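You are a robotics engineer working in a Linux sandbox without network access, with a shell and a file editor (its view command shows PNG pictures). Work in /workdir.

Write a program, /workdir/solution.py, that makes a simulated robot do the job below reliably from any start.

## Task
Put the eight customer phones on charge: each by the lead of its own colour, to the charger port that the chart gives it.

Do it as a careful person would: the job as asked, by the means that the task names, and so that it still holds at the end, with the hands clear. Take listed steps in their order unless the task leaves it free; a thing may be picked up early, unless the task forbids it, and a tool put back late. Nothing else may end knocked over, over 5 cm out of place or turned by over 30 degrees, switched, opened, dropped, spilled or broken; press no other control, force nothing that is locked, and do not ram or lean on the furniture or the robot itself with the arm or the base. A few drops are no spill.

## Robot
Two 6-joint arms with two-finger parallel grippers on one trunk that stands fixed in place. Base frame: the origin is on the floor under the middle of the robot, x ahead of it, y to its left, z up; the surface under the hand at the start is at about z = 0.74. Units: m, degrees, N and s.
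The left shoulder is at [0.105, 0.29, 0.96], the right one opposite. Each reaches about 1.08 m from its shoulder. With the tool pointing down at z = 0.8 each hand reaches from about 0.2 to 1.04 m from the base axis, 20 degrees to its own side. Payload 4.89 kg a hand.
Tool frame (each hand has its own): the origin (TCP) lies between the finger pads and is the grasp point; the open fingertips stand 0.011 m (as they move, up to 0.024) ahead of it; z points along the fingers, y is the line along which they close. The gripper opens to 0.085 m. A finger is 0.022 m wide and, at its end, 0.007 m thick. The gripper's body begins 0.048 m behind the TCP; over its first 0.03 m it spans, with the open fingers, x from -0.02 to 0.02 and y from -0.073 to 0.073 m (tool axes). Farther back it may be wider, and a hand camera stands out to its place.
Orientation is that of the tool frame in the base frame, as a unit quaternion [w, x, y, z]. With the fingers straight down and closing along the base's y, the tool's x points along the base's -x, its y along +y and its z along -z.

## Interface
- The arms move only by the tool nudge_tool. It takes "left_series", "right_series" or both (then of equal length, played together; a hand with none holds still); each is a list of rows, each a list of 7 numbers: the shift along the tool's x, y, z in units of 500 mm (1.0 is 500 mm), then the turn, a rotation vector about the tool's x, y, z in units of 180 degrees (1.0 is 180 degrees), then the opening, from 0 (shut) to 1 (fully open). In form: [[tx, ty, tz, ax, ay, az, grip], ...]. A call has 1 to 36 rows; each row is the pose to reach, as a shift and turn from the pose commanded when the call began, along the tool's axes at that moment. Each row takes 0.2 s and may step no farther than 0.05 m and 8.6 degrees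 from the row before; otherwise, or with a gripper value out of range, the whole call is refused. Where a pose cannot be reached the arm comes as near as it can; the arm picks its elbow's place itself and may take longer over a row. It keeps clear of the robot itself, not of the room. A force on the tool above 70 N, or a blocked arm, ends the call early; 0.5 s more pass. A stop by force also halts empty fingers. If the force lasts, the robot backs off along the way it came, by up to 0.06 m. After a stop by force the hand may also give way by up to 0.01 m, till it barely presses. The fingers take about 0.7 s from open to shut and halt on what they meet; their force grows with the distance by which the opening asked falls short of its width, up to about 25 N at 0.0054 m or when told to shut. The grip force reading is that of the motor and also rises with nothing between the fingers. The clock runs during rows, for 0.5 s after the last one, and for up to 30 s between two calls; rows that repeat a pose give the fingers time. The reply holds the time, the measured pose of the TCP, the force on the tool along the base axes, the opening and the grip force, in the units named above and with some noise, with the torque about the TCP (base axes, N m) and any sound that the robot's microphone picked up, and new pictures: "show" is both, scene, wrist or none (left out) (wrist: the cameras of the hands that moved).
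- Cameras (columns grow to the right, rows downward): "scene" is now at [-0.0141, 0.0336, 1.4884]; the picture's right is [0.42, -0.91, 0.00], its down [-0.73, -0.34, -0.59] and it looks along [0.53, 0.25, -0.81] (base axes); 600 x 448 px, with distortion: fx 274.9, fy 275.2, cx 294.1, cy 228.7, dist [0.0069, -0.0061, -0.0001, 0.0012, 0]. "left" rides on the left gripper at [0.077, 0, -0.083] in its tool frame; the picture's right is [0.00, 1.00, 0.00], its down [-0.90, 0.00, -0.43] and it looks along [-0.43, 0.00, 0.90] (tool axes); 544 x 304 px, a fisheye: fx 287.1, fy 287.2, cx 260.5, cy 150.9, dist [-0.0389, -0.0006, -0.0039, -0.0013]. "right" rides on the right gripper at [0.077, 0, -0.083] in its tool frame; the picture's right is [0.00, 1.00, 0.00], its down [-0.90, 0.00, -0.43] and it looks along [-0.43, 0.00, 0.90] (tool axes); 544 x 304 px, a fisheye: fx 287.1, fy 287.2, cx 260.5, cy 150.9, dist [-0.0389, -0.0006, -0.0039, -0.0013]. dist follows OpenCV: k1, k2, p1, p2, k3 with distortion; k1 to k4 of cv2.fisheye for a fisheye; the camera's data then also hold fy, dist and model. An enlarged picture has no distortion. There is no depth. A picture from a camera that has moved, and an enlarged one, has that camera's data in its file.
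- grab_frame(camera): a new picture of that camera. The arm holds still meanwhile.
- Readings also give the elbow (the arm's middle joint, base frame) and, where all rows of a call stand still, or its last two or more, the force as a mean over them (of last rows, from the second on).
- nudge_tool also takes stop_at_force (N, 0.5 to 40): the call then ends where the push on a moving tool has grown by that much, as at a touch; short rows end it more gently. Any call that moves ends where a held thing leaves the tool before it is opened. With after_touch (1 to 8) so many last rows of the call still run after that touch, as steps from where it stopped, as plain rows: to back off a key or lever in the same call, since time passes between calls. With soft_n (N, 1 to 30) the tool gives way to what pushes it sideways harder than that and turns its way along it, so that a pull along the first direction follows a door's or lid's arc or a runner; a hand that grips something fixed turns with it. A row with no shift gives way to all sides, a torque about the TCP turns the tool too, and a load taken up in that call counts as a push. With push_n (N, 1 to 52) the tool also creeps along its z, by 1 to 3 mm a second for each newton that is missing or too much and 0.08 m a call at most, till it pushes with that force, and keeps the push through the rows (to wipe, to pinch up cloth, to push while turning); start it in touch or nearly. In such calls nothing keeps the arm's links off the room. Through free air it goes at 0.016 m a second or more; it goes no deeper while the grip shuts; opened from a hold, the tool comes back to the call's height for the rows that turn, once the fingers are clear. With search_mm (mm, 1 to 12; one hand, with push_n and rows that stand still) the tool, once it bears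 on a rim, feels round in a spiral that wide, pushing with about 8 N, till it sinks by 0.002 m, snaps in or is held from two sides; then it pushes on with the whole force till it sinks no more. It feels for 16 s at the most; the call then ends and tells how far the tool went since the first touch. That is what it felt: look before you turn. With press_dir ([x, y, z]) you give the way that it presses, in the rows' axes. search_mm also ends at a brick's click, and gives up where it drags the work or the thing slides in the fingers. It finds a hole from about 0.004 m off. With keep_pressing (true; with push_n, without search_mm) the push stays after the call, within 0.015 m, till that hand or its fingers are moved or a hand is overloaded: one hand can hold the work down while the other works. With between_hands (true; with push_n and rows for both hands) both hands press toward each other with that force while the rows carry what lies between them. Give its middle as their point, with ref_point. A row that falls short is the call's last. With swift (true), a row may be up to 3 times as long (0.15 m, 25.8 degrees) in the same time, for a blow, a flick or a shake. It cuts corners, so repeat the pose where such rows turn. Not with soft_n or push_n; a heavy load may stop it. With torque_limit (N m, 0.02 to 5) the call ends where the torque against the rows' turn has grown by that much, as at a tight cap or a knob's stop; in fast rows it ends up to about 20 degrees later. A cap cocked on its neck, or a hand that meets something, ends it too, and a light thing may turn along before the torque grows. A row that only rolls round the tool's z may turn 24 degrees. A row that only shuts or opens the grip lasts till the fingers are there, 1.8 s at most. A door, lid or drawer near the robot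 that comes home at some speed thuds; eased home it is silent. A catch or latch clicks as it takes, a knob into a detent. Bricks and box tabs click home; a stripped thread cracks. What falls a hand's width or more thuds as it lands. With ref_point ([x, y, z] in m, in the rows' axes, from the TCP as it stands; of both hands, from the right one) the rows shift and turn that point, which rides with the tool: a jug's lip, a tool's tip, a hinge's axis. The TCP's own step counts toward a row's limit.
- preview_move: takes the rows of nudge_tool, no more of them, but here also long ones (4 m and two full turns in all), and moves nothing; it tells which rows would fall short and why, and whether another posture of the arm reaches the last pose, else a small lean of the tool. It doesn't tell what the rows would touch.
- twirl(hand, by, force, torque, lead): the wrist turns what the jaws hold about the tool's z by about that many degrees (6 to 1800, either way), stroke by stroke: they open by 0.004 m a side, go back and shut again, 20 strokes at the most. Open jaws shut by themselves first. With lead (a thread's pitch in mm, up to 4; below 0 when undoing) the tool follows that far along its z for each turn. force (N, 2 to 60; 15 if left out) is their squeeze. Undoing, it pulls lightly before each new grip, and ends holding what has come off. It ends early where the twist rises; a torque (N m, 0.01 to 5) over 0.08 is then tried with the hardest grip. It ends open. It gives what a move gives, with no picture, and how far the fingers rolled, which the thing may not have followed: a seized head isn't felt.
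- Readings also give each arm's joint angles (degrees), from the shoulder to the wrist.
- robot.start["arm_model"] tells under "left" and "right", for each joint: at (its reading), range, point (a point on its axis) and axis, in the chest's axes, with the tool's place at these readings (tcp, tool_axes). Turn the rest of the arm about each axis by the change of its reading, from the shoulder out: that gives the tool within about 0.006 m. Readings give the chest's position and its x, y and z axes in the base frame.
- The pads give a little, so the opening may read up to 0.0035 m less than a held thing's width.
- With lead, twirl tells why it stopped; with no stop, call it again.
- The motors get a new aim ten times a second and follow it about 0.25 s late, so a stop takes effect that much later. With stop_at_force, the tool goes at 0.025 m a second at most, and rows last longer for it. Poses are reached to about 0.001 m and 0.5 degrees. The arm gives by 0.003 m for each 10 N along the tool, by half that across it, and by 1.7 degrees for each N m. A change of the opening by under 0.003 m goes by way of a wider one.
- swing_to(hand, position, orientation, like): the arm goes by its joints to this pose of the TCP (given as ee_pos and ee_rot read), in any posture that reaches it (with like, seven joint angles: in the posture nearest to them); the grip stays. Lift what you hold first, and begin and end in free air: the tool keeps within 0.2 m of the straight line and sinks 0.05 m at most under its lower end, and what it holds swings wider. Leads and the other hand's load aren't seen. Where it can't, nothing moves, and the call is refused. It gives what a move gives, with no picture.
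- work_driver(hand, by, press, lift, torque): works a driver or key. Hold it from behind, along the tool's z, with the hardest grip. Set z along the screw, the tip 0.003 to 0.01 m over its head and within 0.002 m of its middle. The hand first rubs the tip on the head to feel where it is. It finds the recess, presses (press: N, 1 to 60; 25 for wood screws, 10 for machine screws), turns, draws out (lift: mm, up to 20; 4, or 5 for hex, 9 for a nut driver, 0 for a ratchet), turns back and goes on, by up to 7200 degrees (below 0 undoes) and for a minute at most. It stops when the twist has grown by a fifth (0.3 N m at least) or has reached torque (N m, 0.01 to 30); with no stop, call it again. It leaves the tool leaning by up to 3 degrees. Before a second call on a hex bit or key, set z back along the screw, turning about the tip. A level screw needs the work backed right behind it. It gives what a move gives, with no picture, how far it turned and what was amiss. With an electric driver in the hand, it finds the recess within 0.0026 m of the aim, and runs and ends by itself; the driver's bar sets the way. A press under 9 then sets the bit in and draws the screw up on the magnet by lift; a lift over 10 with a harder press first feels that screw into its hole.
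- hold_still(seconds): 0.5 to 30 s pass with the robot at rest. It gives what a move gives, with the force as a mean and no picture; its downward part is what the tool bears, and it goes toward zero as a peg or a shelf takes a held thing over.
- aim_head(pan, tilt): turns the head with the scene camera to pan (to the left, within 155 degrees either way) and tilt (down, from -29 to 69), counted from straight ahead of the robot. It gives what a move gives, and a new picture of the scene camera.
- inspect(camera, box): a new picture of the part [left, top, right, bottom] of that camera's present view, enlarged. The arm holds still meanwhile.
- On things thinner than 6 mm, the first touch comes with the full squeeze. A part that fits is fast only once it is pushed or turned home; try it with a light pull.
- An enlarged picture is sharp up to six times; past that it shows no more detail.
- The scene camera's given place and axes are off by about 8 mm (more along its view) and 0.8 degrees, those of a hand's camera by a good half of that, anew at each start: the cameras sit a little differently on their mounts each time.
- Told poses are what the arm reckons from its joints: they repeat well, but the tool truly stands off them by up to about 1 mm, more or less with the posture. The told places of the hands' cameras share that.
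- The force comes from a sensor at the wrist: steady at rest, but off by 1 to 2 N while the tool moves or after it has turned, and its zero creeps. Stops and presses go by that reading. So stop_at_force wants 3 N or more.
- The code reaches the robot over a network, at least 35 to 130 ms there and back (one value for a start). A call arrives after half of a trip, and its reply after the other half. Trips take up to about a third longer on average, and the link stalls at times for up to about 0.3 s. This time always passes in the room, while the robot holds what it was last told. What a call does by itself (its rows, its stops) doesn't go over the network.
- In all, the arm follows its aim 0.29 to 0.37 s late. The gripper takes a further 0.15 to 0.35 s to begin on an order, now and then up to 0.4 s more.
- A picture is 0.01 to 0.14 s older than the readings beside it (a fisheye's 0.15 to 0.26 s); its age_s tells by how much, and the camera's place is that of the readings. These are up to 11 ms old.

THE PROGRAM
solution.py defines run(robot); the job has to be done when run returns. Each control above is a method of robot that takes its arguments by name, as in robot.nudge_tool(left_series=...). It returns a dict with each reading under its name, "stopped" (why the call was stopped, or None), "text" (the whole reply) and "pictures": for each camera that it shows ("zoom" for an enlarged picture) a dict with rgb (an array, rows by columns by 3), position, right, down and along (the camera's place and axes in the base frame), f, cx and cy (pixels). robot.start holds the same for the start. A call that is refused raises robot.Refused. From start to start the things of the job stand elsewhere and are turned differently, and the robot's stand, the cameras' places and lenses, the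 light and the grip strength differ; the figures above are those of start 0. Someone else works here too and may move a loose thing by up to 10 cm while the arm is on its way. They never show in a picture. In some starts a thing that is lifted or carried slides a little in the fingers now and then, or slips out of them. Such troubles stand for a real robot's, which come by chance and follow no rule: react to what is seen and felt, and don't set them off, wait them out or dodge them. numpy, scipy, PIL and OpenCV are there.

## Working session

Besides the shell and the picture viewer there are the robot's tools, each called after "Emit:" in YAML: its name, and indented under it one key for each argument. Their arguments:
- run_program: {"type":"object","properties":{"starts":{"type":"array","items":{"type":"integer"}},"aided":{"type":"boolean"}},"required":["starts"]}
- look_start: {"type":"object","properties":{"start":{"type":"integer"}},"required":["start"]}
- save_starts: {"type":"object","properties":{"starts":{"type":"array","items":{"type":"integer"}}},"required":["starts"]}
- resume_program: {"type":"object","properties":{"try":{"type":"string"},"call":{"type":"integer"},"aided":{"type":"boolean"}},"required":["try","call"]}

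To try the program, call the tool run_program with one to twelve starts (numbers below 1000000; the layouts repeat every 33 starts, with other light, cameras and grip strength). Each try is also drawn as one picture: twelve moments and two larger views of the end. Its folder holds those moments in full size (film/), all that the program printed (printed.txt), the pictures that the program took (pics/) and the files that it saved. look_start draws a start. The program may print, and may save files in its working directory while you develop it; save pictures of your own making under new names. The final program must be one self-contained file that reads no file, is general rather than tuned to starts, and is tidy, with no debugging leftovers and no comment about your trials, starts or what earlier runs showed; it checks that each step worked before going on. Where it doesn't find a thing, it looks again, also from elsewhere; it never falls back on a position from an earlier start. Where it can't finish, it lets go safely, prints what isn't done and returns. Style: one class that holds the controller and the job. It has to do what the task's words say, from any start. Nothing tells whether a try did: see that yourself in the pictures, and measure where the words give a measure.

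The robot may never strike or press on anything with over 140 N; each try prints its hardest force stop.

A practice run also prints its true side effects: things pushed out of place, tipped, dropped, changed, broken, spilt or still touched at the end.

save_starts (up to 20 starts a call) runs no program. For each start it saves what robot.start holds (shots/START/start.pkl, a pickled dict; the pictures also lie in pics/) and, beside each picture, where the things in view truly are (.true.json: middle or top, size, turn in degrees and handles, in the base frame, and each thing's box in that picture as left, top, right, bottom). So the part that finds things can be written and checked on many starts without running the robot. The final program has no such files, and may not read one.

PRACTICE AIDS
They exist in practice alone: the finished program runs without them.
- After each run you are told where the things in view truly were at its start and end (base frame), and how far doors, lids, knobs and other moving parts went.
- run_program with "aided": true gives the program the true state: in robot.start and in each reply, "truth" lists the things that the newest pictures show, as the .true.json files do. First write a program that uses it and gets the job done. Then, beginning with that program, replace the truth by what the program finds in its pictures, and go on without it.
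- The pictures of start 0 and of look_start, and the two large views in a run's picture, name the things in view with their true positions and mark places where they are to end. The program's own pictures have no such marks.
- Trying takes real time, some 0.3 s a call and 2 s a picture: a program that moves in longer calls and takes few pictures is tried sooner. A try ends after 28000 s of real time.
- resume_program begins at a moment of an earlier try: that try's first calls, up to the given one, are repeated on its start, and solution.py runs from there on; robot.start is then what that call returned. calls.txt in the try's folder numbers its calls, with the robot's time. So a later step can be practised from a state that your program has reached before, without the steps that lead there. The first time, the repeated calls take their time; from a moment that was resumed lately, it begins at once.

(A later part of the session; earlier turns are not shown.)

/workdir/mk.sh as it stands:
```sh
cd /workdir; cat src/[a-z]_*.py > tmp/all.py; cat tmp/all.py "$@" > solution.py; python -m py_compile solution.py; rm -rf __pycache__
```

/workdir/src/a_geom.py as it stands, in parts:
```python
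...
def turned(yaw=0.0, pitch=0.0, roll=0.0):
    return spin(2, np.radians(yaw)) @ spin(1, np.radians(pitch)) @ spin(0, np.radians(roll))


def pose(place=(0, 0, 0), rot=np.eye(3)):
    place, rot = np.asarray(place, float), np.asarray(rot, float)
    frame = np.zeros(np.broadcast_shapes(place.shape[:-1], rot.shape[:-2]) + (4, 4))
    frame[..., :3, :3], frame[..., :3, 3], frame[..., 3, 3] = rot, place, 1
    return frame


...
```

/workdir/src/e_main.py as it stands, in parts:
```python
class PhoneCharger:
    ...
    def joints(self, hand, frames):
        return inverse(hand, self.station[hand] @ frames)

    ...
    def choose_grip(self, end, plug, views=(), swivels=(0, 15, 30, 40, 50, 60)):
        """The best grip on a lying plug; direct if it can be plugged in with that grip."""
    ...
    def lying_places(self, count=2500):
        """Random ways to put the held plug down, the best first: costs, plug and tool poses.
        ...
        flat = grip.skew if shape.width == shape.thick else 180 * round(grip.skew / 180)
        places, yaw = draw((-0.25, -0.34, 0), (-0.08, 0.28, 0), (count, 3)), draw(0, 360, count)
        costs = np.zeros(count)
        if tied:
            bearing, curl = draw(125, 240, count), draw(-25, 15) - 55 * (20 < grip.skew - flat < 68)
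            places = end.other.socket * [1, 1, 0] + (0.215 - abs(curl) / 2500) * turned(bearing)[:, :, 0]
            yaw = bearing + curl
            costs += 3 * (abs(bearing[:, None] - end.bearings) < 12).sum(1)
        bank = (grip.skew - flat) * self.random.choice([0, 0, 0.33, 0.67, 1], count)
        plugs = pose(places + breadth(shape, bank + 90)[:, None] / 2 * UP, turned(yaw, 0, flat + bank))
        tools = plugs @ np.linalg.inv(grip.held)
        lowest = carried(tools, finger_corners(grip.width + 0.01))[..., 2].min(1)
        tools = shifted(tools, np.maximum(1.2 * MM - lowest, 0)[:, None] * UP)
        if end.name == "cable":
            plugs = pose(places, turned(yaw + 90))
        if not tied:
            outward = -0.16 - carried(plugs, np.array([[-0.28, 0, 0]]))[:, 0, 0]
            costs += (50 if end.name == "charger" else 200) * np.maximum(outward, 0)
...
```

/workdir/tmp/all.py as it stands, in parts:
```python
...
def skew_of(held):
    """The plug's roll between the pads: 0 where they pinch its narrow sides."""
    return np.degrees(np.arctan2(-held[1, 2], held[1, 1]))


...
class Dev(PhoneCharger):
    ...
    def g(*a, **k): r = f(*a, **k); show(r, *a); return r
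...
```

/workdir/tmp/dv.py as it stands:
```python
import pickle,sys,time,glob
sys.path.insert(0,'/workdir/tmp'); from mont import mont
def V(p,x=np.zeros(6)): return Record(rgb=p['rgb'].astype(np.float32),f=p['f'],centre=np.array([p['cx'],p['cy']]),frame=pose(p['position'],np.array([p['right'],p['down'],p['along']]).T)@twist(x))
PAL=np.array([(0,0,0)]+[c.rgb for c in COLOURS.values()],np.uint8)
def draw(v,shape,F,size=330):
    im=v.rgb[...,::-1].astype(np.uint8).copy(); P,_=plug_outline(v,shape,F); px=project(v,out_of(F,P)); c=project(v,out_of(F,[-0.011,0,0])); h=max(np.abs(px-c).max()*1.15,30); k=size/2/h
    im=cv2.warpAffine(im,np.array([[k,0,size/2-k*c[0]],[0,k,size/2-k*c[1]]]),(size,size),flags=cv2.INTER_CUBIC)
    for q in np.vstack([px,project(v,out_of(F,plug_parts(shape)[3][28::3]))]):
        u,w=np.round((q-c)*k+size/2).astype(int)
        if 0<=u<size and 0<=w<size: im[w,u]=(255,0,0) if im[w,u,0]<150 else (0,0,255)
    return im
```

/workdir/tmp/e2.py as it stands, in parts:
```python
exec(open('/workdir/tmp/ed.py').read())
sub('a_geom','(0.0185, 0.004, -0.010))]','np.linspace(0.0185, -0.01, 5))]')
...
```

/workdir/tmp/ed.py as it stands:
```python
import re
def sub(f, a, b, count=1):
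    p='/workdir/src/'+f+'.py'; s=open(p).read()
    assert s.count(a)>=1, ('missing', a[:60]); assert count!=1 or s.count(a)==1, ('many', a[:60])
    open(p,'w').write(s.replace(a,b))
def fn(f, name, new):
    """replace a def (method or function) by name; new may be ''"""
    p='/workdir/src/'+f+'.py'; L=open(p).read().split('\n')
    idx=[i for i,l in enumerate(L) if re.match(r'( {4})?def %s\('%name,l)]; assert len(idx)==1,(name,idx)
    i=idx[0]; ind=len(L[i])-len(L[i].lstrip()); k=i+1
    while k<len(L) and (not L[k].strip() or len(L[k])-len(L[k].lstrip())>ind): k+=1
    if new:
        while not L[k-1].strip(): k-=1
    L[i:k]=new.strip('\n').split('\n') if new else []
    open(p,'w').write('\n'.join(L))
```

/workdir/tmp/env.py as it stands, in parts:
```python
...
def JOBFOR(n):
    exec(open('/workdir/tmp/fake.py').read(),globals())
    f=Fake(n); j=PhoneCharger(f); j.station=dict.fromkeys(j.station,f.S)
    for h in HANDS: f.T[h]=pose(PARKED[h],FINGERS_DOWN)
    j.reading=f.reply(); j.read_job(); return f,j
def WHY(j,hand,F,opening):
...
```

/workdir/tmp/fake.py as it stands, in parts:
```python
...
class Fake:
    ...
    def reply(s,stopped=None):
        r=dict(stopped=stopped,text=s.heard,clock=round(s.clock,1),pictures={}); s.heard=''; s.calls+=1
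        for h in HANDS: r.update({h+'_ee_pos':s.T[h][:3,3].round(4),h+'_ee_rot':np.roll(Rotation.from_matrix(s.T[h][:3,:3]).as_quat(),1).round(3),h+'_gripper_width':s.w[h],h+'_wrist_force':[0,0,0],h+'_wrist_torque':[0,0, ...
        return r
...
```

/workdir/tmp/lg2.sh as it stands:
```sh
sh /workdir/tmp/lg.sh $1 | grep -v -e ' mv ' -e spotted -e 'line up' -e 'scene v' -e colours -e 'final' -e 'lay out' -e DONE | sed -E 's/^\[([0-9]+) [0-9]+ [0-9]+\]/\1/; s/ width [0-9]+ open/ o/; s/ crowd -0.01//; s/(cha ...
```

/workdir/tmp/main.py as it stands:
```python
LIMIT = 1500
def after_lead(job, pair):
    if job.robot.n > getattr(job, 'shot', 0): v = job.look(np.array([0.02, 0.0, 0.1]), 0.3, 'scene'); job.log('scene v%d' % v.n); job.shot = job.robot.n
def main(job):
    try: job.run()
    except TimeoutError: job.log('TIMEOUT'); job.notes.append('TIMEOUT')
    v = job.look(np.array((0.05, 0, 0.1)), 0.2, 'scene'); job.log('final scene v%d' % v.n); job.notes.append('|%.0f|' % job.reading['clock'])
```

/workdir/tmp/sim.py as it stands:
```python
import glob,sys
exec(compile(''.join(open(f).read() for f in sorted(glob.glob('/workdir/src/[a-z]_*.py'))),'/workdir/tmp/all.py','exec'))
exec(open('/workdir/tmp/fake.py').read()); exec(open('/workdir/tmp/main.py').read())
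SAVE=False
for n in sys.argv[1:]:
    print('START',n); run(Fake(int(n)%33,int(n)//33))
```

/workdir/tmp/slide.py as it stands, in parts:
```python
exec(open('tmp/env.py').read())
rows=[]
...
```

```bash
cd /workdir && grep -B9 -m1 "TROUBLE" tmp/o15.txt | cut -c1-170; echo; grep -v " mv " tmp/o26.txt | sed -n '/===== red/,$p' | head -16 | cut -c1-170
```

```text
[41 53 6]  spotted v20 w17 0.64(228.9 218.6 5.0 | -112 0 90)
[41 53 6]  spotted v20 w13 0.67(229.1 219.2 5.0 | -112 0 90) 0.73(207.4 230.5 5.0 | -87 0 90) 0.71(192.9 226.5 5.0 | -89 0 90)
[42 55 6]   mv l 7 (206.5 258.2 74.5 | -110 18 -0) err [-0.  0.  0.] F [0 0 0] w 17.6 
[42 55 6] GRIP cable left direct 0 slope 72 side 1 width 7 open 18 crowd 0.00 flaw 0.0 skew 0 sw 0 cost 8.0
[43 56 6]   mv l 2 (209.9 267.5 42.0 | -110 18 -0) err [ 0.  0. -0.] F [0 0 0] w 17.6 
[44 58 6]   mv l 4 (209.9 267.5 26.0 | -110 18 -0) err [ 0.  0. -0.] F [0 0 0] w 17.6 
[45 60 6]   mv l 5 (209.9 267.5 21.0 | -110 18 -0) err [ 0.  0. -0.] F [0 0 0] w 17.6 
[46 61 6]   mv l 1 (209.9 267.5 21.0 | -110 18 -0) err [ 0.  0. -0.] F [0 0 0] w 0.0 
The red lead: the fingers did not close on it.
[46 61 6] TROUBLE RuntimeError: the fingers did not close on it

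[27 42 4] ===== red
[29 44 4] survey [-0.09  0.21  0.  ] 14
[31 47 4] survey [0.19 0.21 0.  ] 15
[31 47 4]  spotted v15 w17 0.97(263.6 152.3 5.0 | -76 0 -0) 0.82(298.6 159.8 5.0 | -82 0 90)
[31 47 4]  spotted v15 w13 0.83(298.8 160.1 5.0 | -80 0 90) 0.72(266.5 154.1 5.0 | -70 0 -0)
[31 47 4] line up red charger (263.6 152.3 5.0 | -76 0 -0)
[35 51 5] measured [16, 17] (263.4 152.3 4.9 | -78 -0 -0) 0.99
[35 51 5] GRIP charger left direct 0 slope 113 side -1 width 37 open 51 crowd 0.00 flaw 5.0 skew -0 sw -50 cost 13.2
[38 56 5] lay out
The red lead: there is no room to lay it out.
[38 56 5] TROUBLE RuntimeError: there is no room to lay it out
[42 60 5] survey [0.26 0.16 0.  ] 18
[42 60 6]  spotted v18 w17 0.97(263.3 152.4 5.0 | -78 0 0)
[42 60 6]  spotted v18 w13 0.71(265.7 153.7 5.0 | -73 0 0)
[42 60 6] line up red charger (263.3 152.4 5.0 | -78 0 0)
[46 69 6] measured [19, 20] (263.4 152.3 4.6 | -78 0 1) 1.00
```

```bash
cd /workdir && grep -A5 "^\[35 51 5\] GRIP" tmp/o26.txt | cut -c1-150; cat > tmp/t33.py <<'E'
exec(open('tmp/env.py').read())
f,j=JOBFOR(26); j.calibrated=['right','left']
plug=pose([.2634,.1523,.0049],turned(-78)); g=j.choose_grip(j.ends[0],plug); print(g.slope,g.side,g.swivel,g.width,g.skew)
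j.held=g; f.T['left']=j.station['left']@g.tool; j.reading=f.reply()
P=j.lying_places(); print(len(P),[round(p[0],1) for p in P[:5]])
for yaw in range(0,360,45):
    T=pose([-.15,0,.0045],turned(yaw))@np.linalg.inv(g.held); print(yaw,WHY(j,'left',T,g.width+.014),np.degrees(j.joints('left',T)).round())
E
python tmp/t33.py
```

```text
[35 51 5] GRIP charger left direct 0 slope 113 side -1 width 37 open 51 crowd 0.00 flaw 5.0 skew -0 sw -50 cost 13.2
[36 52 5]   mv l 2 (258.9 161.5 42.3 | -128 23 0) err [-0.  0.  0.] F [0 0 0] w 50.9 
[37 54 5]   mv l 4 (258.9 161.5 26.3 | -128 23 0) err [-0.  0.  0.] F [0 0 0] w 50.9 
[38 56 5]   mv l 1 (258.9 161.5 26.3 | -128 23 0) err [-0.  0.  0.] F [0 0 0] w 9.0 
[38 56 5] lay out
The red lead: there is no room to lay it out.
113 1 -50 0.036917155521093425 0.0
1281 [np.float64(4.1), np.float64(4.1), np.float64(4.1), np.float64(4.1), np.float64(4.2)]
0 fing/desk-0 [  11.   19.  129.  126.   86. -170.]
45 fing/desk-0 [   3.   16.  138.  138.   73. -134.]
90 fing/desk-0 [ -1.  16. 149. 165.  67. -91.]
135 fing/desk-0 [  5.  23. 156. 197.  75. -38.]
180 fing/desk-0 [ 18.  26. 153. 200.  97.  17.]
225 fing/desk-0 [ 26.  22. 144. 173. 112.  70.]
270 fing/desk-0 [ 26.  20. 134. 143. 111. 118.]
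315 fing/desk-0 [ 20.  21. 128. 127. 100. 156.]
```

```bash
cd /workdir && grep -c "no room" runs/01[578]_*/log.txt | grep -v ":0"; cat > tmp/e.py <<'E'
exec(open('/workdir/tmp/ed.py').read())
sub('e_main','''        bank = (grip.skew - flat) * self.random.choice([0, 0, 0.33, 0.67, 1], count)
''','''        rolled = (skew_of(grip.held) - grip.skew + 90) % 180 - 90
        bank = (grip.skew + rolled - flat) * self.random.choice([0, 0, 0.33, 0.67, 1], count)
''')
E
python tmp/e.py; for n in 8 26; do (python tmp/sim.py $n > tmp/o$n.txt; tail -1 tmp/o$n.txt | cut -c1-200) & done; wait; sh mk.sh tmp/main.py; rm -rf tmp/src_v9; cp -r src tmp/src_v9
```

```text
[416 698 64] END seated 16 pics 110 real 64 lay:reph lay:grph lay:orph lay:piph |698|
[446 752 76] END seated 16 pics 120 real 76 lay:blph lay:yeph lay:grph lay:piph |752|
```

Emit:
run_program:
  starts: [233,257,282,264,265,268,269,270,271,272,274,276]

```text
start 233: the program ran to its end; ended at 995 s after 529 calls; force stops 0; side effects: none; picture: runs/021_start233/film.png
truly, at the start (base frame, m): red lead middle [0.862, 0.517, 0.744]; red charger plug middle [0.856, 0.417, 0.745], turned 7.0 degrees; red phone plug middle [0.894, 0.422, 0.744], turned 33.0 degrees; blue lead middle [0.813, 0.479, 0.742]; blue charger plug middle [0.747, 0.402, 0.744], turned -30.0 degrees; blue phone plug middle [0.78, 0.384, 0.744], turned 74.0 degrees; yellow lead middle [0.632, 0.483, 0.742]; yellow charger plug middle [0.622, 0.382, 0.744], turned 6.0 degrees; yellow phone plug middle [0.66, 0.384, 0.745], turned -37.0 degrees; green lead middle [0.479, 0.368, 0.742]; green charger plug middle [0.444, 0.273, 0.744], turned -9.0 degrees; green phone plug middle [0.482, 0.267, 0.744], turned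 84.0 degrees; white lead middle [0.483, 0.023, 0.742]; white charger plug middle [0.512, 0.12, 0.744], turned -28.0 degrees; white phone plug middle [0.546, 0.102, 0.744], turned 54.0 degrees; orange lead middle [0.658, -0.081, 0.742]
truly, at the end (base frame, m): red lead middle [0.682, 0.33, 0.866]; red charger plug middle [0.628, 0.279, 0.814], turned -91.0 degrees; red phone plug middle [0.738, 0.323, 0.893], turned 90.0 degrees; blue lead middle [0.659, 0.288, 0.881]; blue charger plug middle [0.628, 0.309, 0.814], turned -89.0 degrees; blue phone plug middle [0.738, 0.289, 0.897], turned 93.0 degrees; yellow lead middle [0.659, 0.273, 0.874]; yellow charger plug middle [0.628, 0.219, 0.814], turned -88.0 degrees; yellow phone plug middle [0.738, 0.255, 0.873], turned 39.0 degrees; green lead middle [0.654, 0.227, 0.885]; green charger plug middle [0.628, 0.249, 0.814], turned -89.0 degrees; green phone plug middle [0.738, 0.221, 0.893], turned 91.0 degrees; white lead middle [0.675, 0.152, 0.864]; white charger plug middle [0.629, 0.128, 0.814], turned 90.0 degrees; white phone plug middle [0.738, 0.187, 0.897], turned -88.0 degrees; orange lead middle [0.672, 0.153, 0.86]
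All eight phones are on charge.
END seated 16 pics 136 real 1679 lay:reph lay:reph lay:reph lay:reph lay:reph lay:reph lay:reph lay:reph lay:reph lay:orph |994|

start 257: the program ran to its end; ended at 992 s after 498 calls; force stops 0; side effects: none; picture: runs/021_start257/film.png
truly, at the start (base frame, m): red lead middle [0.789, 0.47, 0.742]; red charger plug middle [0.789, 0.369, 0.744], turned 11.0 degrees; red phone plug middle [0.826, 0.376, 0.744], turned 102.0 degrees; blue lead middle [0.666, 0.521, 0.742]; blue charger plug middle [0.643, 0.423, 0.744], turned -2.0 degrees; blue phone plug middle [0.681, 0.421, 0.744], turned 86.0 degrees; yellow lead middle [0.49, 0.492, 0.742]; yellow charger plug middle [0.512, 0.393, 0.744], turned 23.0 degrees; yellow phone plug middle [0.547, 0.407, 0.745], turned -19.0 degrees; green lead middle [0.379, 0.416, 0.742]; green charger plug middle [0.371, 0.316, 0.744], turned 6.0 degrees; green phone plug middle [0.409, 0.32, 0.744], turned 100.0 degrees; white lead middle [0.454, -0.132, 0.742]; white charger plug middle [0.456, -0.031, 0.744], turned -12.0 degrees; white phone plug middle [0.493, -0.039, 0.744], turned 70.0 degrees; orange lead middle [0.57, -0.105, 0.742]
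truly, at the end (base frame, m): red lead middle [0.624, 0.314, 0.878]; red charger plug middle [0.529, 0.279, 0.814], turned -90.0 degrees; red phone plug middle [0.638, 0.323, 0.893], turned 92.0 degrees; blue lead middle [0.611, 0.322, 0.873]; blue charger plug middle [0.528, 0.309, 0.813], turned -90.0 degrees; blue phone plug middle [0.638, 0.289, 0.897], turned -89.0 degrees; yellow lead middle [0.609, 0.251, 0.872]; yellow charger plug middle [0.528, 0.219, 0.814], turned -89.0 degrees; yellow phone plug middle [0.639, 0.255, 0.875], turned -45.0 degrees; green lead middle [0.563, 0.234, 0.887]; green charger plug middle [0.528, 0.249, 0.814], turned -90.0 degrees; green phone plug middle [0.638, 0.221, 0.893], turned 90.0 degrees; white lead middle [0.575, 0.15, 0.867]; white charger plug middle [0.528, 0.129, 0.813], turned 90.0 degrees; white phone plug middle [0.638, 0.188, 0.897], turned -95.0 degrees; orange lead middle [0.599, 0.208, 0.891]
The blue lead: it has shifted in the fingers.
All eight phones are on charge.
END seated 16 pics 130 real 1711 lay:blph T:it_has_shifted_in lay:blph UNPLUG:blch lay:blph |992|

start 282: the program ran to its end; ended at 954 s after 492 calls; force stops 0; side effects: none; picture: runs/021_start282/film.png
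truly, at the start (base frame, m): red lead middle [0.776, 0.45, 0.742]; red charger plug middle [0.744, 0.354, 0.744], turned -8.0 degrees; red phone plug middle [0.782, 0.349, 0.744], turned 84.0 degrees; blue lead middle [0.701, 0.504, 0.742]; blue charger plug middle [0.702, 0.403, 0.744], turned 11.0 degrees; blue phone plug middle [0.739, 0.411, 0.744], turned 99.0 degrees; yellow lead middle [0.627, 0.552, 0.742]; yellow charger plug middle [0.567, 0.47, 0.744], turned -26.0 degrees; yellow phone plug middle [0.601, 0.453, 0.745], turned -68.0 degrees; green lead middle [0.489, 0.552, 0.742]; green charger plug middle [0.462, 0.454, 0.744], turned -5.0 degrees; green phone plug middle [0.5, 0.451, 0.744], turned 89.0 degrees; white lead middle [0.371, 0.021, 0.742]; white charger plug middle [0.408, 0.115, 0.744], turned -32.0 degrees; white phone plug middle [0.44, 0.094, 0.744], turned 49.0 degrees; orange lead middle [0.593, -0.082, 0.742]
truly, at the end (base frame, m): red lead middle [0.584, 0.374, 0.855]; red charger plug middle [0.529, 0.33, 0.814], turned -89.0 degrees; red phone plug middle [0.638, 0.375, 0.893], turned 91.0 degrees; blue lead middle [0.632, 0.359, 0.893]; blue charger plug middle [0.528, 0.359, 0.813], turned -90.0 degrees; blue phone plug middle [0.638, 0.337, 0.897], turned -91.0 degrees; yellow lead middle [0.59, 0.323, 0.876]; yellow charger plug middle [0.529, 0.269, 0.814], turned -90.0 degrees; yellow phone plug middle [0.638, 0.305, 0.873], turned 58.0 degrees; green lead middle [0.582, 0.32, 0.889]; green charger plug middle [0.528, 0.299, 0.813], turned -89.0 degrees; green phone plug middle [0.638, 0.271, 0.893], turned 91.0 degrees; white lead middle [0.611, 0.214, 0.867]; white charger plug middle [0.528, 0.179, 0.814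], turned 90.0 degrees; white phone plug middle [0.638, 0.237, 0.897], turned -90.0 degrees; orange lead middle [0.562, 0.229, 0.877]
The pink lead: its plug did not go into the socket.
The pink lead: it has shifted in the fingers.
All eight phones are on charge.
END seated 16 pics 120 real 1846 lay:blph lay:grph lay:puph MISS:piph T:its_plug_did_not lay:piph MISS:piph T:it_has_shifted_in lay:piph |954|

start 264: the program ran to its end; ended at 825 s after 436 calls; force stops 0; side effects: none; picture: runs/021_start264/film.png
truly, at the start (base frame, m): red lead middle [0.725, 0.514, 0.743]; red charger plug middle [0.746, 0.415, 0.745], turned 23.0 degrees; red phone plug middle [0.781, 0.431, 0.744], turned 79.0 degrees; blue lead middle [0.771, 0.449, 0.745]; blue charger plug middle [0.736, 0.356, 0.744], turned -10.0 degrees; blue phone plug middle [0.774, 0.35, 0.744], turned 58.0 degrees; yellow lead middle [0.659, 0.485, 0.743]; yellow charger plug middle [0.588, 0.413, 0.744], turned -34.0 degrees; yellow phone plug middle [0.619, 0.39, 0.745], turned -33.0 degrees; green lead middle [0.327, 0.477, 0.742]; green charger plug middle [0.364, 0.383, 0.744], turned 33.0 degrees; green phone plug middle [0.396, 0.404, 0.744], turned 126.0 degrees; white lead middle [0.385, -0.08, 0.742]; white charger plug middle [0.36, 0.018, 0.744], turned 3.0 degrees; white phone plug middle [0.398, 0.02, 0.744], turned 85.0 degrees; orange lead middle [0.51, -0.064, 0.742]
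truly, at the end (base frame, m): red lead middle [0.628, 0.292, 0.867]; red charger plug middle [0.528, 0.28, 0.814], turned -89.0 degrees; red phone plug middle [0.638, 0.323, 0.893], turned -91.0 degrees; blue lead middle [0.578, 0.311, 0.877]; blue charger plug middle [0.528, 0.309, 0.814], turned -90.0 degrees; blue phone plug middle [0.638, 0.289, 0.897], turned -95.0 degrees; yellow lead middle [0.603, 0.25, 0.869]; yellow charger plug middle [0.528, 0.219, 0.814], turned 90.0 degrees; yellow phone plug middle [0.639, 0.256, 0.873], turned -48.0 degrees; green lead middle [0.576, 0.227, 0.872]; green charger plug middle [0.528, 0.249, 0.814], turned -91.0 degrees; green phone plug middle [0.638, 0.221, 0.893], turned -92.0 degrees; white lead middle [0.58, 0.143, 0.875]; white charger plug middle [0.528, 0.129, 0.814], turned 89.0 degrees; white phone plug middle [0.638, 0.187, 0.897], turned -91.0 degrees; orange lead middle [0.573, 0.148, 0.864]
The blue lead: it has shifted in the fingers.
All eight phones are on charge.
END seated 16 pics 117 real 1457 lay:reph T:it_has_shifted_in lay:blph CABLE:yech lay:yeca |825|

start 265: the program ran to its end; ended at 951 s after 485 calls; force stops 0; side effects: none; picture: runs/021_start265/film.png
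truly, at the start (base frame, m): red lead middle [0.861, 0.413, 0.742]; blue lead middle [0.814, 0.543, 0.742]; blue charger plug middle [0.775, 0.45, 0.744], turned -12.0 degrees; blue phone plug middle [0.812, 0.442, 0.744], turned 141.0 degrees; yellow lead middle [0.66, 0.552, 0.742]; yellow charger plug middle [0.683, 0.453, 0.744], turned 24.0 degrees; yellow phone plug middle [0.718, 0.467, 0.745], turned -18.0 degrees; green lead middle [0.531, 0.452, 0.742]; green charger plug middle [0.554, 0.353, 0.744], turned 24.0 degrees; green phone plug middle [0.588, 0.369, 0.744], turned 117.0 degrees; white lead middle [0.522, 0.094, 0.742]; white charger plug middle [0.557, 0.188, 0.744], turned -31.0 degrees; white phone plug middle [0.589, 0.168, 0.744], turned 50.0 degrees; orange lead middle [0.658, -0.074, 0.742]; orange charger plug middle [0.64, 0.025, 0.744], turned -1.0 degrees; orange phone plug middle [0.678, 0.026, 0.745], turned -19.0 degrees
truly, at the end (base frame, m): red lead middle [0.773, 0.333, 0.878]; red charger plug middle [0.678, 0.329, 0.814], turned -89.0 degrees; red phone plug middle [0.788, 0.373, 0.893], turned -91.0 degrees; blue lead middle [0.714, 0.35, 0.866]; blue charger plug middle [0.678, 0.359, 0.814], turned -89.0 degrees; blue phone plug middle [0.788, 0.339, 0.897], turned 92.0 degrees; yellow lead middle [0.727, 0.327, 0.874]; yellow charger plug middle [0.678, 0.269, 0.814], turned -89.0 degrees; yellow phone plug middle [0.788, 0.305, 0.873], turned 41.0 degrees; green lead middle [0.727, 0.281, 0.87]; green charger plug middle [0.678, 0.299, 0.814], turned -92.0 degrees; green phone plug middle [0.791, 0.271, 0.894], turned -89.0 degrees; white lead middle [0.762, 0.219, 0.877]; white charger plug middle [0.679,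 0.178, 0.814], turned 89.0 degrees; white phone plug middle [0.789, 0.237, 0.898], turned 90.0 degrees; orange lead middle [0.771, 0.209, 0.866]
The white lead: its plug did not go into the socket.
All eight phones are on charge.
END seated 16 pics 123 real 1789 lay:blph lay:grph MISS:whph T:its_plug_did_not lay:whph MISS:piph MISS:piph |951|

start 268: the program ran to its end; ended at 1131 s after 590 calls; force stops 0; side effects: none; picture: runs/021_start268/film.png
truly, at the start (base frame, m): red lead middle [0.714, 0.609, 0.742]; red charger plug middle [0.72, 0.508, 0.744], turned 15.0 degrees; red phone plug middle [0.757, 0.518, 0.744], turned 111.0 degrees; blue lead middle [0.681, 0.52, 0.742]; blue phone plug middle [0.747, 0.441, 0.744], turned 149.0 degrees; yellow lead middle [0.575, 0.641, 0.742]; yellow charger plug middle [0.541, 0.563, 0.744], turned -29.0 degrees; yellow phone plug middle [0.573, 0.543, 0.745], turned -48.0 degrees; green lead middle [0.454, 0.626, 0.742]; green charger plug middle [0.424, 0.53, 0.744], turned -7.0 degrees; green phone plug middle [0.461, 0.526, 0.744], turned 86.0 degrees; white lead middle [0.441, -0.025, 0.742]; white charger plug middle [0.46, 0.074, 0.744], turned -22.0 degrees; white phone plug middle [0.495, 0.06, 0.744], turned 25.0 degrees; orange lead middle [0.504, 0.119, 0.742]; orange charger plug middle [0.434, 0.194, 0.744], turned 20.0 degrees
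truly, at the end (base frame, m): red lead middle [0.604, 0.445, 0.861]; red charger plug middle [0.529, 0.38, 0.814], turned -90.0 degrees; red phone plug middle [0.639, 0.423, 0.893], turned -89.0 degrees; blue lead middle [0.595, 0.397, 0.868]; blue charger plug middle [0.528, 0.409, 0.813], turned 90.0 degrees; blue phone plug middle [0.638, 0.391, 0.897], turned -89.0 degrees; yellow lead middle [0.603, 0.348, 0.887]; yellow charger plug middle [0.529, 0.319, 0.814], turned -91.0 degrees; yellow phone plug middle [0.638, 0.354, 0.873], turned 74.0 degrees; green lead middle [0.556, 0.336, 0.884]; green charger plug middle [0.528, 0.349, 0.814], turned -92.0 degrees; green phone plug middle [0.638, 0.321, 0.893], turned 91.0 degrees; white lead middle [0.581, 0.269, 0.866]; white charger plug middle [0.528, 0.229, 0.814], turned 89.0 degrees; white phone plug middle [0.639, 0.287, 0.897], turned -89.0 degrees; orange lead middle [0.625, 0.266, 0.861]
The red lead: it has shifted in the fingers.
The white lead: its plug did not go into the socket.
The pink lead: a plug was heard to come out.
All eight phones are on charge.
END seated 16 pics 162 real 2151 T:it_has_shifted_in lay:yeph MISS:whph MISS:whph MISS:whph T:its_plug_did_not lay:whph lay:piph MISS:piph T:a_plug_was_heard lay:piph |1131|

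start 269: the program ran to its end; ended at 1076 s after 548 calls; force stops 0; side effects: none; picture: runs/021_start269/film.png
truly, at the start (base frame, m): red lead middle [0.738, 0.623, 0.744]; red charger plug middle [0.748, 0.521, 0.744], turned 16.0 degrees; red phone plug middle [0.783, 0.535, 0.744], turned 22.0 degrees; blue lead middle [0.689, 0.626, 0.742]; blue charger plug middle [0.648, 0.534, 0.744], turned -14.0 degrees; blue phone plug middle [0.683, 0.525, 0.744], turned 66.0 degrees; yellow lead middle [0.591, 0.589, 0.742]; yellow charger plug middle [0.568, 0.491, 0.744], turned -2.0 degrees; yellow phone plug middle [0.606, 0.488, 0.745], turned -45.0 degrees; green lead middle [0.373, 0.573, 0.742]; green charger plug middle [0.397, 0.475, 0.744], turned 25.0 degrees; green phone plug middle [0.432, 0.491, 0.744], turned 118.0 degrees; white lead middle [0.483, 0.069, 0.742]; white charger plug middle [0.443, 0.162, 0.744], turned 12.0 degrees; white phone plug middle [0.48, 0.17, 0.744], turned 94.0 degrees; orange lead middle [0.585, -0.024, 0.742]
truly, at the end (base frame, m): red lead middle [0.583, 0.4, 0.857]; red charger plug middle [0.529, 0.38, 0.814], turned 90.0 degrees; red phone plug middle [0.639, 0.423, 0.893], turned -91.0 degrees; blue lead middle [0.565, 0.426, 0.883]; blue charger plug middle [0.528, 0.409, 0.814], turned -88.0 degrees; blue phone plug middle [0.639, 0.389, 0.897], turned 89.0 degrees; yellow lead middle [0.628, 0.326, 0.861]; yellow charger plug middle [0.528, 0.319, 0.814], turned -89.0 degrees; yellow phone plug middle [0.639, 0.355, 0.873], turned 0.0 degrees; green lead middle [0.547, 0.34, 0.892]; green charger plug middle [0.528, 0.349, 0.813], turned -90.0 degrees; green phone plug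 middle [0.638, 0.321, 0.893], turned 92.0 degrees; white lead middle [0.573, 0.248, 0.867]; white charger plug middle [0.528, 0.229, 0.814], turned 91.0 degrees; white phone plug middle [0.638, 0.287, 0.897], turned -93.0 degrees; orange lead middle [0.565, 0.253, 0.858]
The red lead: its plug did not go into the socket.
The red lead has come out of the charger.
All eight phones are on charge.
END seated 16 pics 141 real 1930 MISS:reph MISS:reph MISS:reph T:its_plug_did_not lay:reph lay:reph lay:reph lay:puph |1076|

start 270: the program ran to its end; ended at 1500 s after 814 calls; force stops 0; side effects: wj red phone tipped; wj green lead is still touched; picture: runs/021_start270/film.png
truly, at the start (base frame, m): red lead middle [0.84, 0.556, 0.743]; red charger plug middle [0.869, 0.464, 0.745], turned 31.0 degrees; red phone plug middle [0.905, 0.474, 0.744], turned 131.0 degrees; blue lead middle [0.863, 0.452, 0.742]; blue charger plug middle [0.851, 0.352, 0.744], turned 4.0 degrees; yellow lead middle [0.752, 0.52, 0.742]; yellow charger plug middle [0.757, 0.419, 0.744], turned 14.0 degrees; yellow phone plug middle [0.794, 0.426, 0.745], turned -29.0 degrees; green lead middle [0.484, 0.493, 0.742]; green charger plug middle [0.5, 0.393, 0.744], turned 20.0 degrees; green phone plug middle [0.535, 0.406, 0.744], turned 113.0 degrees; white lead middle [0.56, -0.016, 0.742]; white charger plug middle [0.497, 0.063, 0.744], turned 28.0 degrees; white phone plug middle [0.53, 0.08, 0.744], turned 110.0 degrees; orange lead middle [0.672, -0.077, 0.742]; orange charger plug middle [0.638, 0.018, 0.744], turned 8.0 degrees
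truly, at the end (base frame, m): red lead middle [0.571, 0.287, 0.791]; red charger plug middle [0.629, 0.329, 0.814], turned 90.0 degrees; red phone plug middle [0.483, 0.311, 0.745], turned -163.0 degrees; blue lead middle [0.666, 0.349, 0.877]; blue charger plug middle [0.628, 0.359, 0.814], turned -89.0 degrees; blue phone plug middle [0.738, 0.339, 0.897], turned 92.0 degrees; yellow lead middle [0.708, 0.314, 0.897]; yellow charger plug middle [0.628, 0.269, 0.813], turned -90.0 degrees; yellow phone plug middle [0.738, 0.304, 0.873], turned -23.0 degrees; green lead middle [0.474, 0.339, 0.752]; green charger plug middle [0.4, 0.325, 0.749], turned 167.0 degrees; green phone plug middle [0.578, 0.419, 0.745], turned 168.0 degrees; white lead middle [0.56, -0.016, 0.742]; white charger plug middle [0.497, 0.063, 0.744], turned 28.0 degrees; white phone plug middle [0.53, 0.08, 0.744], turned -167.0 degrees; orange lead middle [0.672, -0.077, 0.742]
The red lead: its plug did not go into the socket.
The red lead: its plug did not go into the socket.
The red lead: its plug did not go into the socket.
The red lead: its plug did not go into the socket.
The red lead: its plug did not go into the socket.
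The red lead: its plug did not go into the socket.
The red lead: its plug did not go into the socket.
The red lead: the fingers did not close on it.
The green lead: the fingers did not get down beside it.
The green lead: it slipped out of the fingers.
The green lead: the fingers did not close on it.
The green lead: the arm did not arrive (stopped in row 11 (left hand): the held thing left the tool; the commanded pose is now the measured one).
The green lead: no free way for the arm.
The green lead: no free way for the arm.
The green lead: no free way for the arm.
END seated 5 pics 211 real 2809 MISS:reph T:its_plug_did_not lay:reph lay:reph MISS:reph MISS:reph MISS:reph T:its_plug_did_not lay:reph MISS:reph MISS:reph T:its_plug_did_not lay:reph lay:reph lay:reph MISS:reph T:its_plug_did_not lay:reph MISS:reph MISS:reph MISS:reph T:its_plug_did_not lay:reph MISS:reph MISS:reph MISS:reph T:its_plug_did_not lay:reph MISS:reph MISS:reph MISS:reph T:its_plug_did_not lay:reph UNPLUG:rech T:the_fingers_did_not lay:reph lay:yeph T:the_fingers_did_not MISS:grch MISS:grch T:it_slipped_out_of lay:grph T:the_fingers_did_not T:the_arm_did_not lay:grph T:no_free_way_for T:no_free_way_for T:no_free_way_for TIMEOUT |1500|

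start 271: the program ran to its end; ended at 805 s after 429 calls; force stops 0; side effects: none; picture: runs/021_start271/film.png
truly, at the start (base frame, m): red lead middle [0.931, 0.501, 0.742]; red charger plug middle [0.867, 0.426, 0.744], turned -35.0 degrees; blue lead middle [0.78, 0.582, 0.742]; blue charger plug middle [0.789, 0.482, 0.744], turned 16.0 degrees; blue phone plug middle [0.826, 0.492, 0.744], turned 104.0 degrees; yellow lead middle [0.579, 0.526, 0.742]; yellow charger plug middle [0.545, 0.431, 0.744], turned -9.0 degrees; yellow phone plug middle [0.582, 0.424, 0.745], turned -51.0 degrees; green lead middle [0.447, 0.461, 0.742]; green charger plug middle [0.463, 0.362, 0.744], turned 20.0 degrees; green phone plug middle [0.498, 0.375, 0.744], turned 113.0 degrees; white lead middle [0.556, 0.071, 0.742]; white charger plug middle [0.54, 0.171, 0.744], turned -1.0 degrees; white phone plug middle [0.578, 0.17, 0.744], turned 80.0 degrees; orange lead middle [0.654, -0.028, 0.742]; orange charger plug middle [0.656, 0.073, 0.744], turned -12.0 degrees
truly, at the end (base frame, m): red lead middle [0.707, 0.432, 0.859]; red charger plug middle [0.628, 0.378, 0.814], turned -89.0 degrees; red phone plug middle [0.738, 0.423, 0.893], turned 91.0 degrees; blue lead middle [0.671, 0.428, 0.877]; blue charger plug middle [0.629, 0.409, 0.814], turned -90.0 degrees; blue phone plug middle [0.738, 0.389, 0.897], turned 92.0 degrees; yellow lead middle [0.711, 0.337, 0.85]; yellow charger plug middle [0.628, 0.319, 0.814], turned -90.0 degrees; yellow phone plug middle [0.738, 0.355, 0.873], turned -93.0 degrees; green lead middle [0.671, 0.301, 0.868]; green charger plug middle [0.628, 0.349, 0.814], turned -90.0 degrees; green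 phone plug middle [0.739, 0.321, 0.893], turned 91.0 degrees; white lead middle [0.675, 0.246, 0.87]; white charger plug middle [0.628, 0.229, 0.814], turned 90.0 degrees; white phone plug middle [0.738, 0.287, 0.897], turned -90.0 degrees; orange lead middle [0.678, 0.239, 0.863]
The blue lead: the arm did not arrive (stopped in row 9 (left hand): the held thing left the tool; the commanded pose is now the measured one).
All eight phones are on charge.
END seated 16 pics 119 real 1453 MISS:blch lay:blph lay:blph T:the_arm_did_not |804|

start 272: the program ran to its end; ended at 1505 s after 757 calls; force stops 0; side effects: wj green lead b is still touched; wj green lead is still touched; picture: runs/021_start272/film.png
truly, at the start (base frame, m): red lead middle [0.898, 0.594, 0.742]; red charger plug middle [0.895, 0.493, 0.744], turned 9.0 degrees; red phone plug middle [0.932, 0.499, 0.744], turned 101.0 degrees; blue lead middle [0.837, 0.483, 0.742]; yellow lead middle [0.758, 0.61, 0.742]; yellow charger plug middle [0.702, 0.526, 0.744], turned -23.0 degrees; yellow phone plug middle [0.737, 0.51, 0.745], turned -65.0 degrees; green lead middle [0.575, 0.535, 0.742]; green charger plug middle [0.553, 0.436, 0.744], turned -1.0 degrees; green phone plug middle [0.591, 0.435, 0.744], turned 92.0 degrees; white lead middle [0.572, 0.116, 0.742]; white charger plug middle [0.549, 0.214, 0.744], turned 3.0 degrees; white phone plug middle [0.587, 0.215, 0.744], turned 85.0 degrees; orange lead middle [0.722, 0.017, 0.743]; orange charger plug middle [0.709, 0.117, 0.744], turned -2.0 degrees; orange phone plug middle [0.746, 0.116, 0.745], turned -6.0 degrees
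truly, at the end (base frame, m): red lead middle [0.778, 0.414, 0.879]; red charger plug middle [0.679, 0.38, 0.814], turned -90.0 degrees; red phone plug middle [0.789, 0.423, 0.893], turned -90.0 degrees; blue lead middle [0.604, 0.311, 0.807]; blue charger plug middle [0.678, 0.404, 0.817], turned -90.0 degrees; blue phone plug middle [0.572, 0.295, 0.746], turned 2.0 degrees; yellow lead middle [0.754, 0.368, 0.878]; yellow charger plug middle [0.679, 0.319, 0.814], turned -91.0 degrees; yellow phone plug middle [0.788, 0.354, 0.873], turned -33.0 degrees; green lead middle [0.734, 0.341, 0.866]; green charger plug middle [0.678, 0.349, 0.814], turned -91.0 degrees; green phone plug middle [0.782, 0.323, 0.901], turned -67.0 degrees; white lead middle [0.573, 0.113, 0.742]; white charger plug middle [0.548, 0.208, 0.744], turned 3.0 degrees; white phone plug middle [0.587, 0.216, 0.744], turned 91.0 degrees; orange lead middle [0.722, 0.017, 0.743]
The red lead: its plug did not go into the socket.
The red lead: the fingers did not get down beside it.
The red lead: its plug did not go into the socket.
The red lead: it has shifted in the fingers.
The blue lead: it slipped out of the fingers.
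The blue lead: its plug did not go into the socket.
The blue lead: its plug did not go into the socket.
The blue lead: it slipped out of the fingers.
The blue lead: its plug did not go into the socket.
The green lead: its plug did not go into the socket.
END seated 6 pics 186 real 2685 lay:reph lay:reph lay:reph MISS:reph T:its_plug_did_not lay:reph T:the_fingers_did_not lay:reph MISS:reph T:its_plug_did_not lay:reph lay:reph MISS:reph T:it_has_shifted_in lay:reph lay:blph lay:blph lay:blph T:it_slipped_out_of MISS:blph T:its_plug_did_not lay:blph lay:blph MISS:blph T:its_plug_did_not lay:blph UNPLUG:blch lay:blph T:it_slipped_out_of lay:blph lay:blph MISS:blph T:its_plug_did_not lay:blph MISS:grph T:its_plug_did_not lay:grph UNPLUG:grch MISS:grph MISS:grph TIMEOUT |1504|

start 274: the program ran to its end; ended at 765 s after 403 calls; force stops 0; side effects: none; picture: runs/021_start274/film.png
truly, at the start (base frame, m): red lead middle [0.795, 0.527, 0.742]; red charger plug middle [0.779, 0.427, 0.744], turned 2.0 degrees; red phone plug middle [0.817, 0.429, 0.744], turned 94.0 degrees; blue lead middle [0.652, 0.572, 0.742]; blue charger plug middle [0.632, 0.473, 0.744], turned -1.0 degrees; blue phone plug middle [0.67, 0.473, 0.744], turned 87.0 degrees; yellow lead middle [0.502, 0.581, 0.742]; yellow charger plug middle [0.511, 0.48, 0.744], turned 16.0 degrees; yellow phone plug middle [0.547, 0.489, 0.745], turned -26.0 degrees; green lead middle [0.431, 0.45, 0.742]; green charger plug middle [0.36, 0.379, 0.744], turned -34.0 degrees; green phone plug middle [0.391, 0.358, 0.744], turned 59.0 degrees; white lead middle [0.469, 0.039, 0.742]; white charger plug middle [0.425, 0.13, 0.744], turned 15.0 degrees; white phone plug middle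 [0.462, 0.139, 0.744], turned 96.0 degrees; orange lead middle [0.588, 0.001, 0.742]
truly, at the end (base frame, m): red lead middle [0.599, 0.447, 0.866]; red charger plug middle [0.529, 0.38, 0.814], turned -90.0 degrees; red phone plug middle [0.639, 0.423, 0.893], turned -89.0 degrees; blue lead middle [0.571, 0.401, 0.871]; blue charger plug middle [0.528, 0.409, 0.814], turned -89.0 degrees; blue phone plug middle [0.638, 0.389, 0.897], turned 87.0 degrees; yellow lead middle [0.567, 0.376, 0.875]; yellow charger plug middle [0.529, 0.319, 0.814], turned -90.0 degrees; yellow phone plug middle [0.638, 0.355, 0.873], turned 46.0 degrees; green lead middle [0.599, 0.374, 0.895]; green charger plug middle [0.528, 0.349, 0.814], turned -89.0 degrees; green phone plug middle [0.638, 0.321, 0.893], turned -90.0 degrees; white lead middle [0.606, 0.219, 0.88]; white charger plug middle [0.528, 0.229, 0.814], turned 91.0 degrees; white phone plug middle [0.638, 0.285, 0.897], turned -91.0 degrees; orange lead middle [0.603, 0.299, 0.903]
All eight phones are on charge.
END seated 16 pics 103 real 1383 |765|

start 276: the program ran to its end; ended at 823 s after 428 calls; force stops 0; side effects: none; picture: runs/021_start276/film.png
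truly, at the start (base frame, m): red lead middle [0.862, 0.569, 0.742]; red phone plug middle [0.878, 0.47, 0.744], turned 90.0 degrees; blue lead middle [0.782, 0.666, 0.742]; blue charger plug middle [0.73, 0.579, 0.744], turned -20.0 degrees; blue phone plug middle [0.766, 0.566, 0.744], turned 68.0 degrees; yellow lead middle [0.67, 0.68, 0.742]; yellow charger plug middle [0.639, 0.585, 0.744], turned -10.0 degrees; yellow phone plug middle [0.677, 0.577, 0.745], turned -94.0 degrees; green lead middle [0.485, 0.546, 0.742]; green charger plug middle [0.521, 0.451, 0.744], turned 32.0 degrees; green phone plug middle [0.553, 0.471, 0.744], turned 125.0 degrees; white lead middle [0.535, 0.109, 0.742]; white charger plug middle [0.517, 0.208, 0.744], turned -1.0 degrees; white phone plug middle [0.555, 0.207, 0.744], turned 81.0 degrees; orange lead middle [0.672, 0.076, 0.742]; orange charger plug middle [0.664, 0.176, 0.744], turned -7.0 degrees
truly, at the end (base frame, m): red lead middle [0.706, 0.487, 0.871]; red charger plug middle [0.629, 0.429, 0.814], turned -90.0 degrees; red phone plug middle [0.738, 0.473, 0.893], turned 87.0 degrees; blue lead middle [0.676, 0.481, 0.873]; blue charger plug middle [0.629, 0.459, 0.814], turned -90.0 degrees; blue phone plug middle [0.738, 0.439, 0.897], turned 90.0 degrees; yellow lead middle [0.683, 0.425, 0.866]; yellow charger plug middle [0.628, 0.369, 0.814], turned -89.0 degrees; yellow phone plug middle [0.738, 0.405, 0.873], turned 60.0 degrees; green lead middle [0.668, 0.414, 0.878]; green charger plug middle [0.627, 0.399, 0.814], turned -89.0 degrees; green phone plug middle [0.738, 0.371, 0.893], turned 88.0 degrees; white lead middle [0.675, 0.301, 0.863]; white charger plug middle [0.628, 0.278,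 0.814], turned 90.0 degrees; white phone plug middle [0.738, 0.337, 0.897], turned -93.0 degrees; orange lead middle [0.696, 0.358, 0.894]
The green lead: the arm did not arrive (stopped in row 8 (left hand): the held thing left the tool; the commanded pose is now the measured one).
All eight phones are on charge.
END seated 16 pics 108 real 1525 T:the_arm_did_not MISS:grch lay:puph |823|
```

```bash
cd /workdir; ls; ls tmp | head -100; cat tmp/lg4.sh; cat mk.sh; cat tmp/main.py; wc src/*; ls runs 2>/dev/null | tail -30
```

```text
mk.sh
pics
runs
shots
solution.py
src
start0
tmp
a.png
all.py
b.png
ba.py
ba2.py
base.py
cal.sh
depths.py
dv.py
e.py
e1.py
e2.py
e3.py
ed.py
ends.sh
env.py
fake.py
grips.py
hits.txt
holdrows.pkl
holds.py
kin.py
land.py
layouts.pkl
lg.sh
lg2.sh
lg3.sh
lg4.sh
lib.py
main.py
main_full.py
mont.py
o.txt
o0.txt
o1.txt
o15.txt
o2.txt
o26.txt
o3.txt
o8.txt
offs.py
pm.py
rect.py
resume.py
sim.py
slide.py
spir.py
src_v2
src_v3
src_v4
src_v5
src_v6
src_v7
src_v8
src_v9
t1.py
t10.py
t11.py
t12.py
t13.py
t14.py
t15.py
t16.py
t17.py
t18.py
t19.py
t2.py
t20.py
t21.py
t22.py
t23.py
t24.py
t25.py
t26.py
t27.py
t28.py
t29.py
t3.py
t30.py
t31.py
t32.py
t32b.py
t33.py
t4.py
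t5.py
t6.py
t7.py
t8.py
t9.py
tints.pkl
x1.py
x2.py
x3.py
# one lead, very compact: sh tmp/lg4.sh RUN colour
sh /workdir/tmp/lg2.sh $1 | awk -v c="$2" '/=====/{on=($0 ~ c); if(on&&seen++&&!ENVIRON["ALL"])on=0} on' | grep -v -e ' miss v' -e ' socket v' | sed -E 's/ (crowd 0.00|flaw 0.0|sw 0)//g; s/ cost [0-9.]+//; s/GRIP /G /; s/survey/sv/g; s/hold (v[0-9]+) \([^)]*\) [0-9.]+ ([0-9.]+) n[0-9]+/h\1 \2/; s/PUSH (.)[a-z]+ calls ([0-9]+) \(([^ ]+)[^)]*\)/\1\2(\3)/; s/ ; landing [0-9]+//; s/skew /k/; s/ o [0-9]+//; s/ 0\. ?\]/]/g; s/0\././g'
cd /workdir; cat src/[a-z]_*.py > tmp/all.py; cat tmp/all.py "$@" > solution.py; python -m py_compile solution.py; rm -rf __pycache__
LIMIT = 1500
def after_lead(job, pair):
    if job.robot.n > getattr(job, 'shot', 0): v = job.look(np.array([0.02, 0.0, 0.1]), 0.3, 'scene'); job.log('scene v%d' % v.n); job.shot = job.robot.n
def main(job):
    try: job.run()
    except TimeoutError: job.log('TIMEOUT'); job.notes.append('TIMEOUT')
    v = job.look(np.array((0.05, 0, 0.1)), 0.2, 'scene'); job.log('final scene v%d' % v.n); job.notes.append('|%.0f|' % job.reading['clock'])
  256  1756 11868 src/a_geom.py
  170   920  8058 src/b_vis.py
  288  2199 16705 src/c_plug.py
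  103   695  4810 src/d_grip.py
  978  5773 52012 src/e_main.py
   81   708  5848 src/z_dev.py
 1876 12051 99301 total
017_start192
017_start193
017_start196
017_start223
018_start183
018_start223
018_start233
018_start234
018_start240
018_start244
018_start246
018_start248
018_start251
018_start252
018_start257
018_start260
019_start233
020_start233
021_start233
021_start257
021_start264
021_start265
021_start268
021_start269
021_start270
021_start271
021_start272
021_start274
021_start276
021_start282
```

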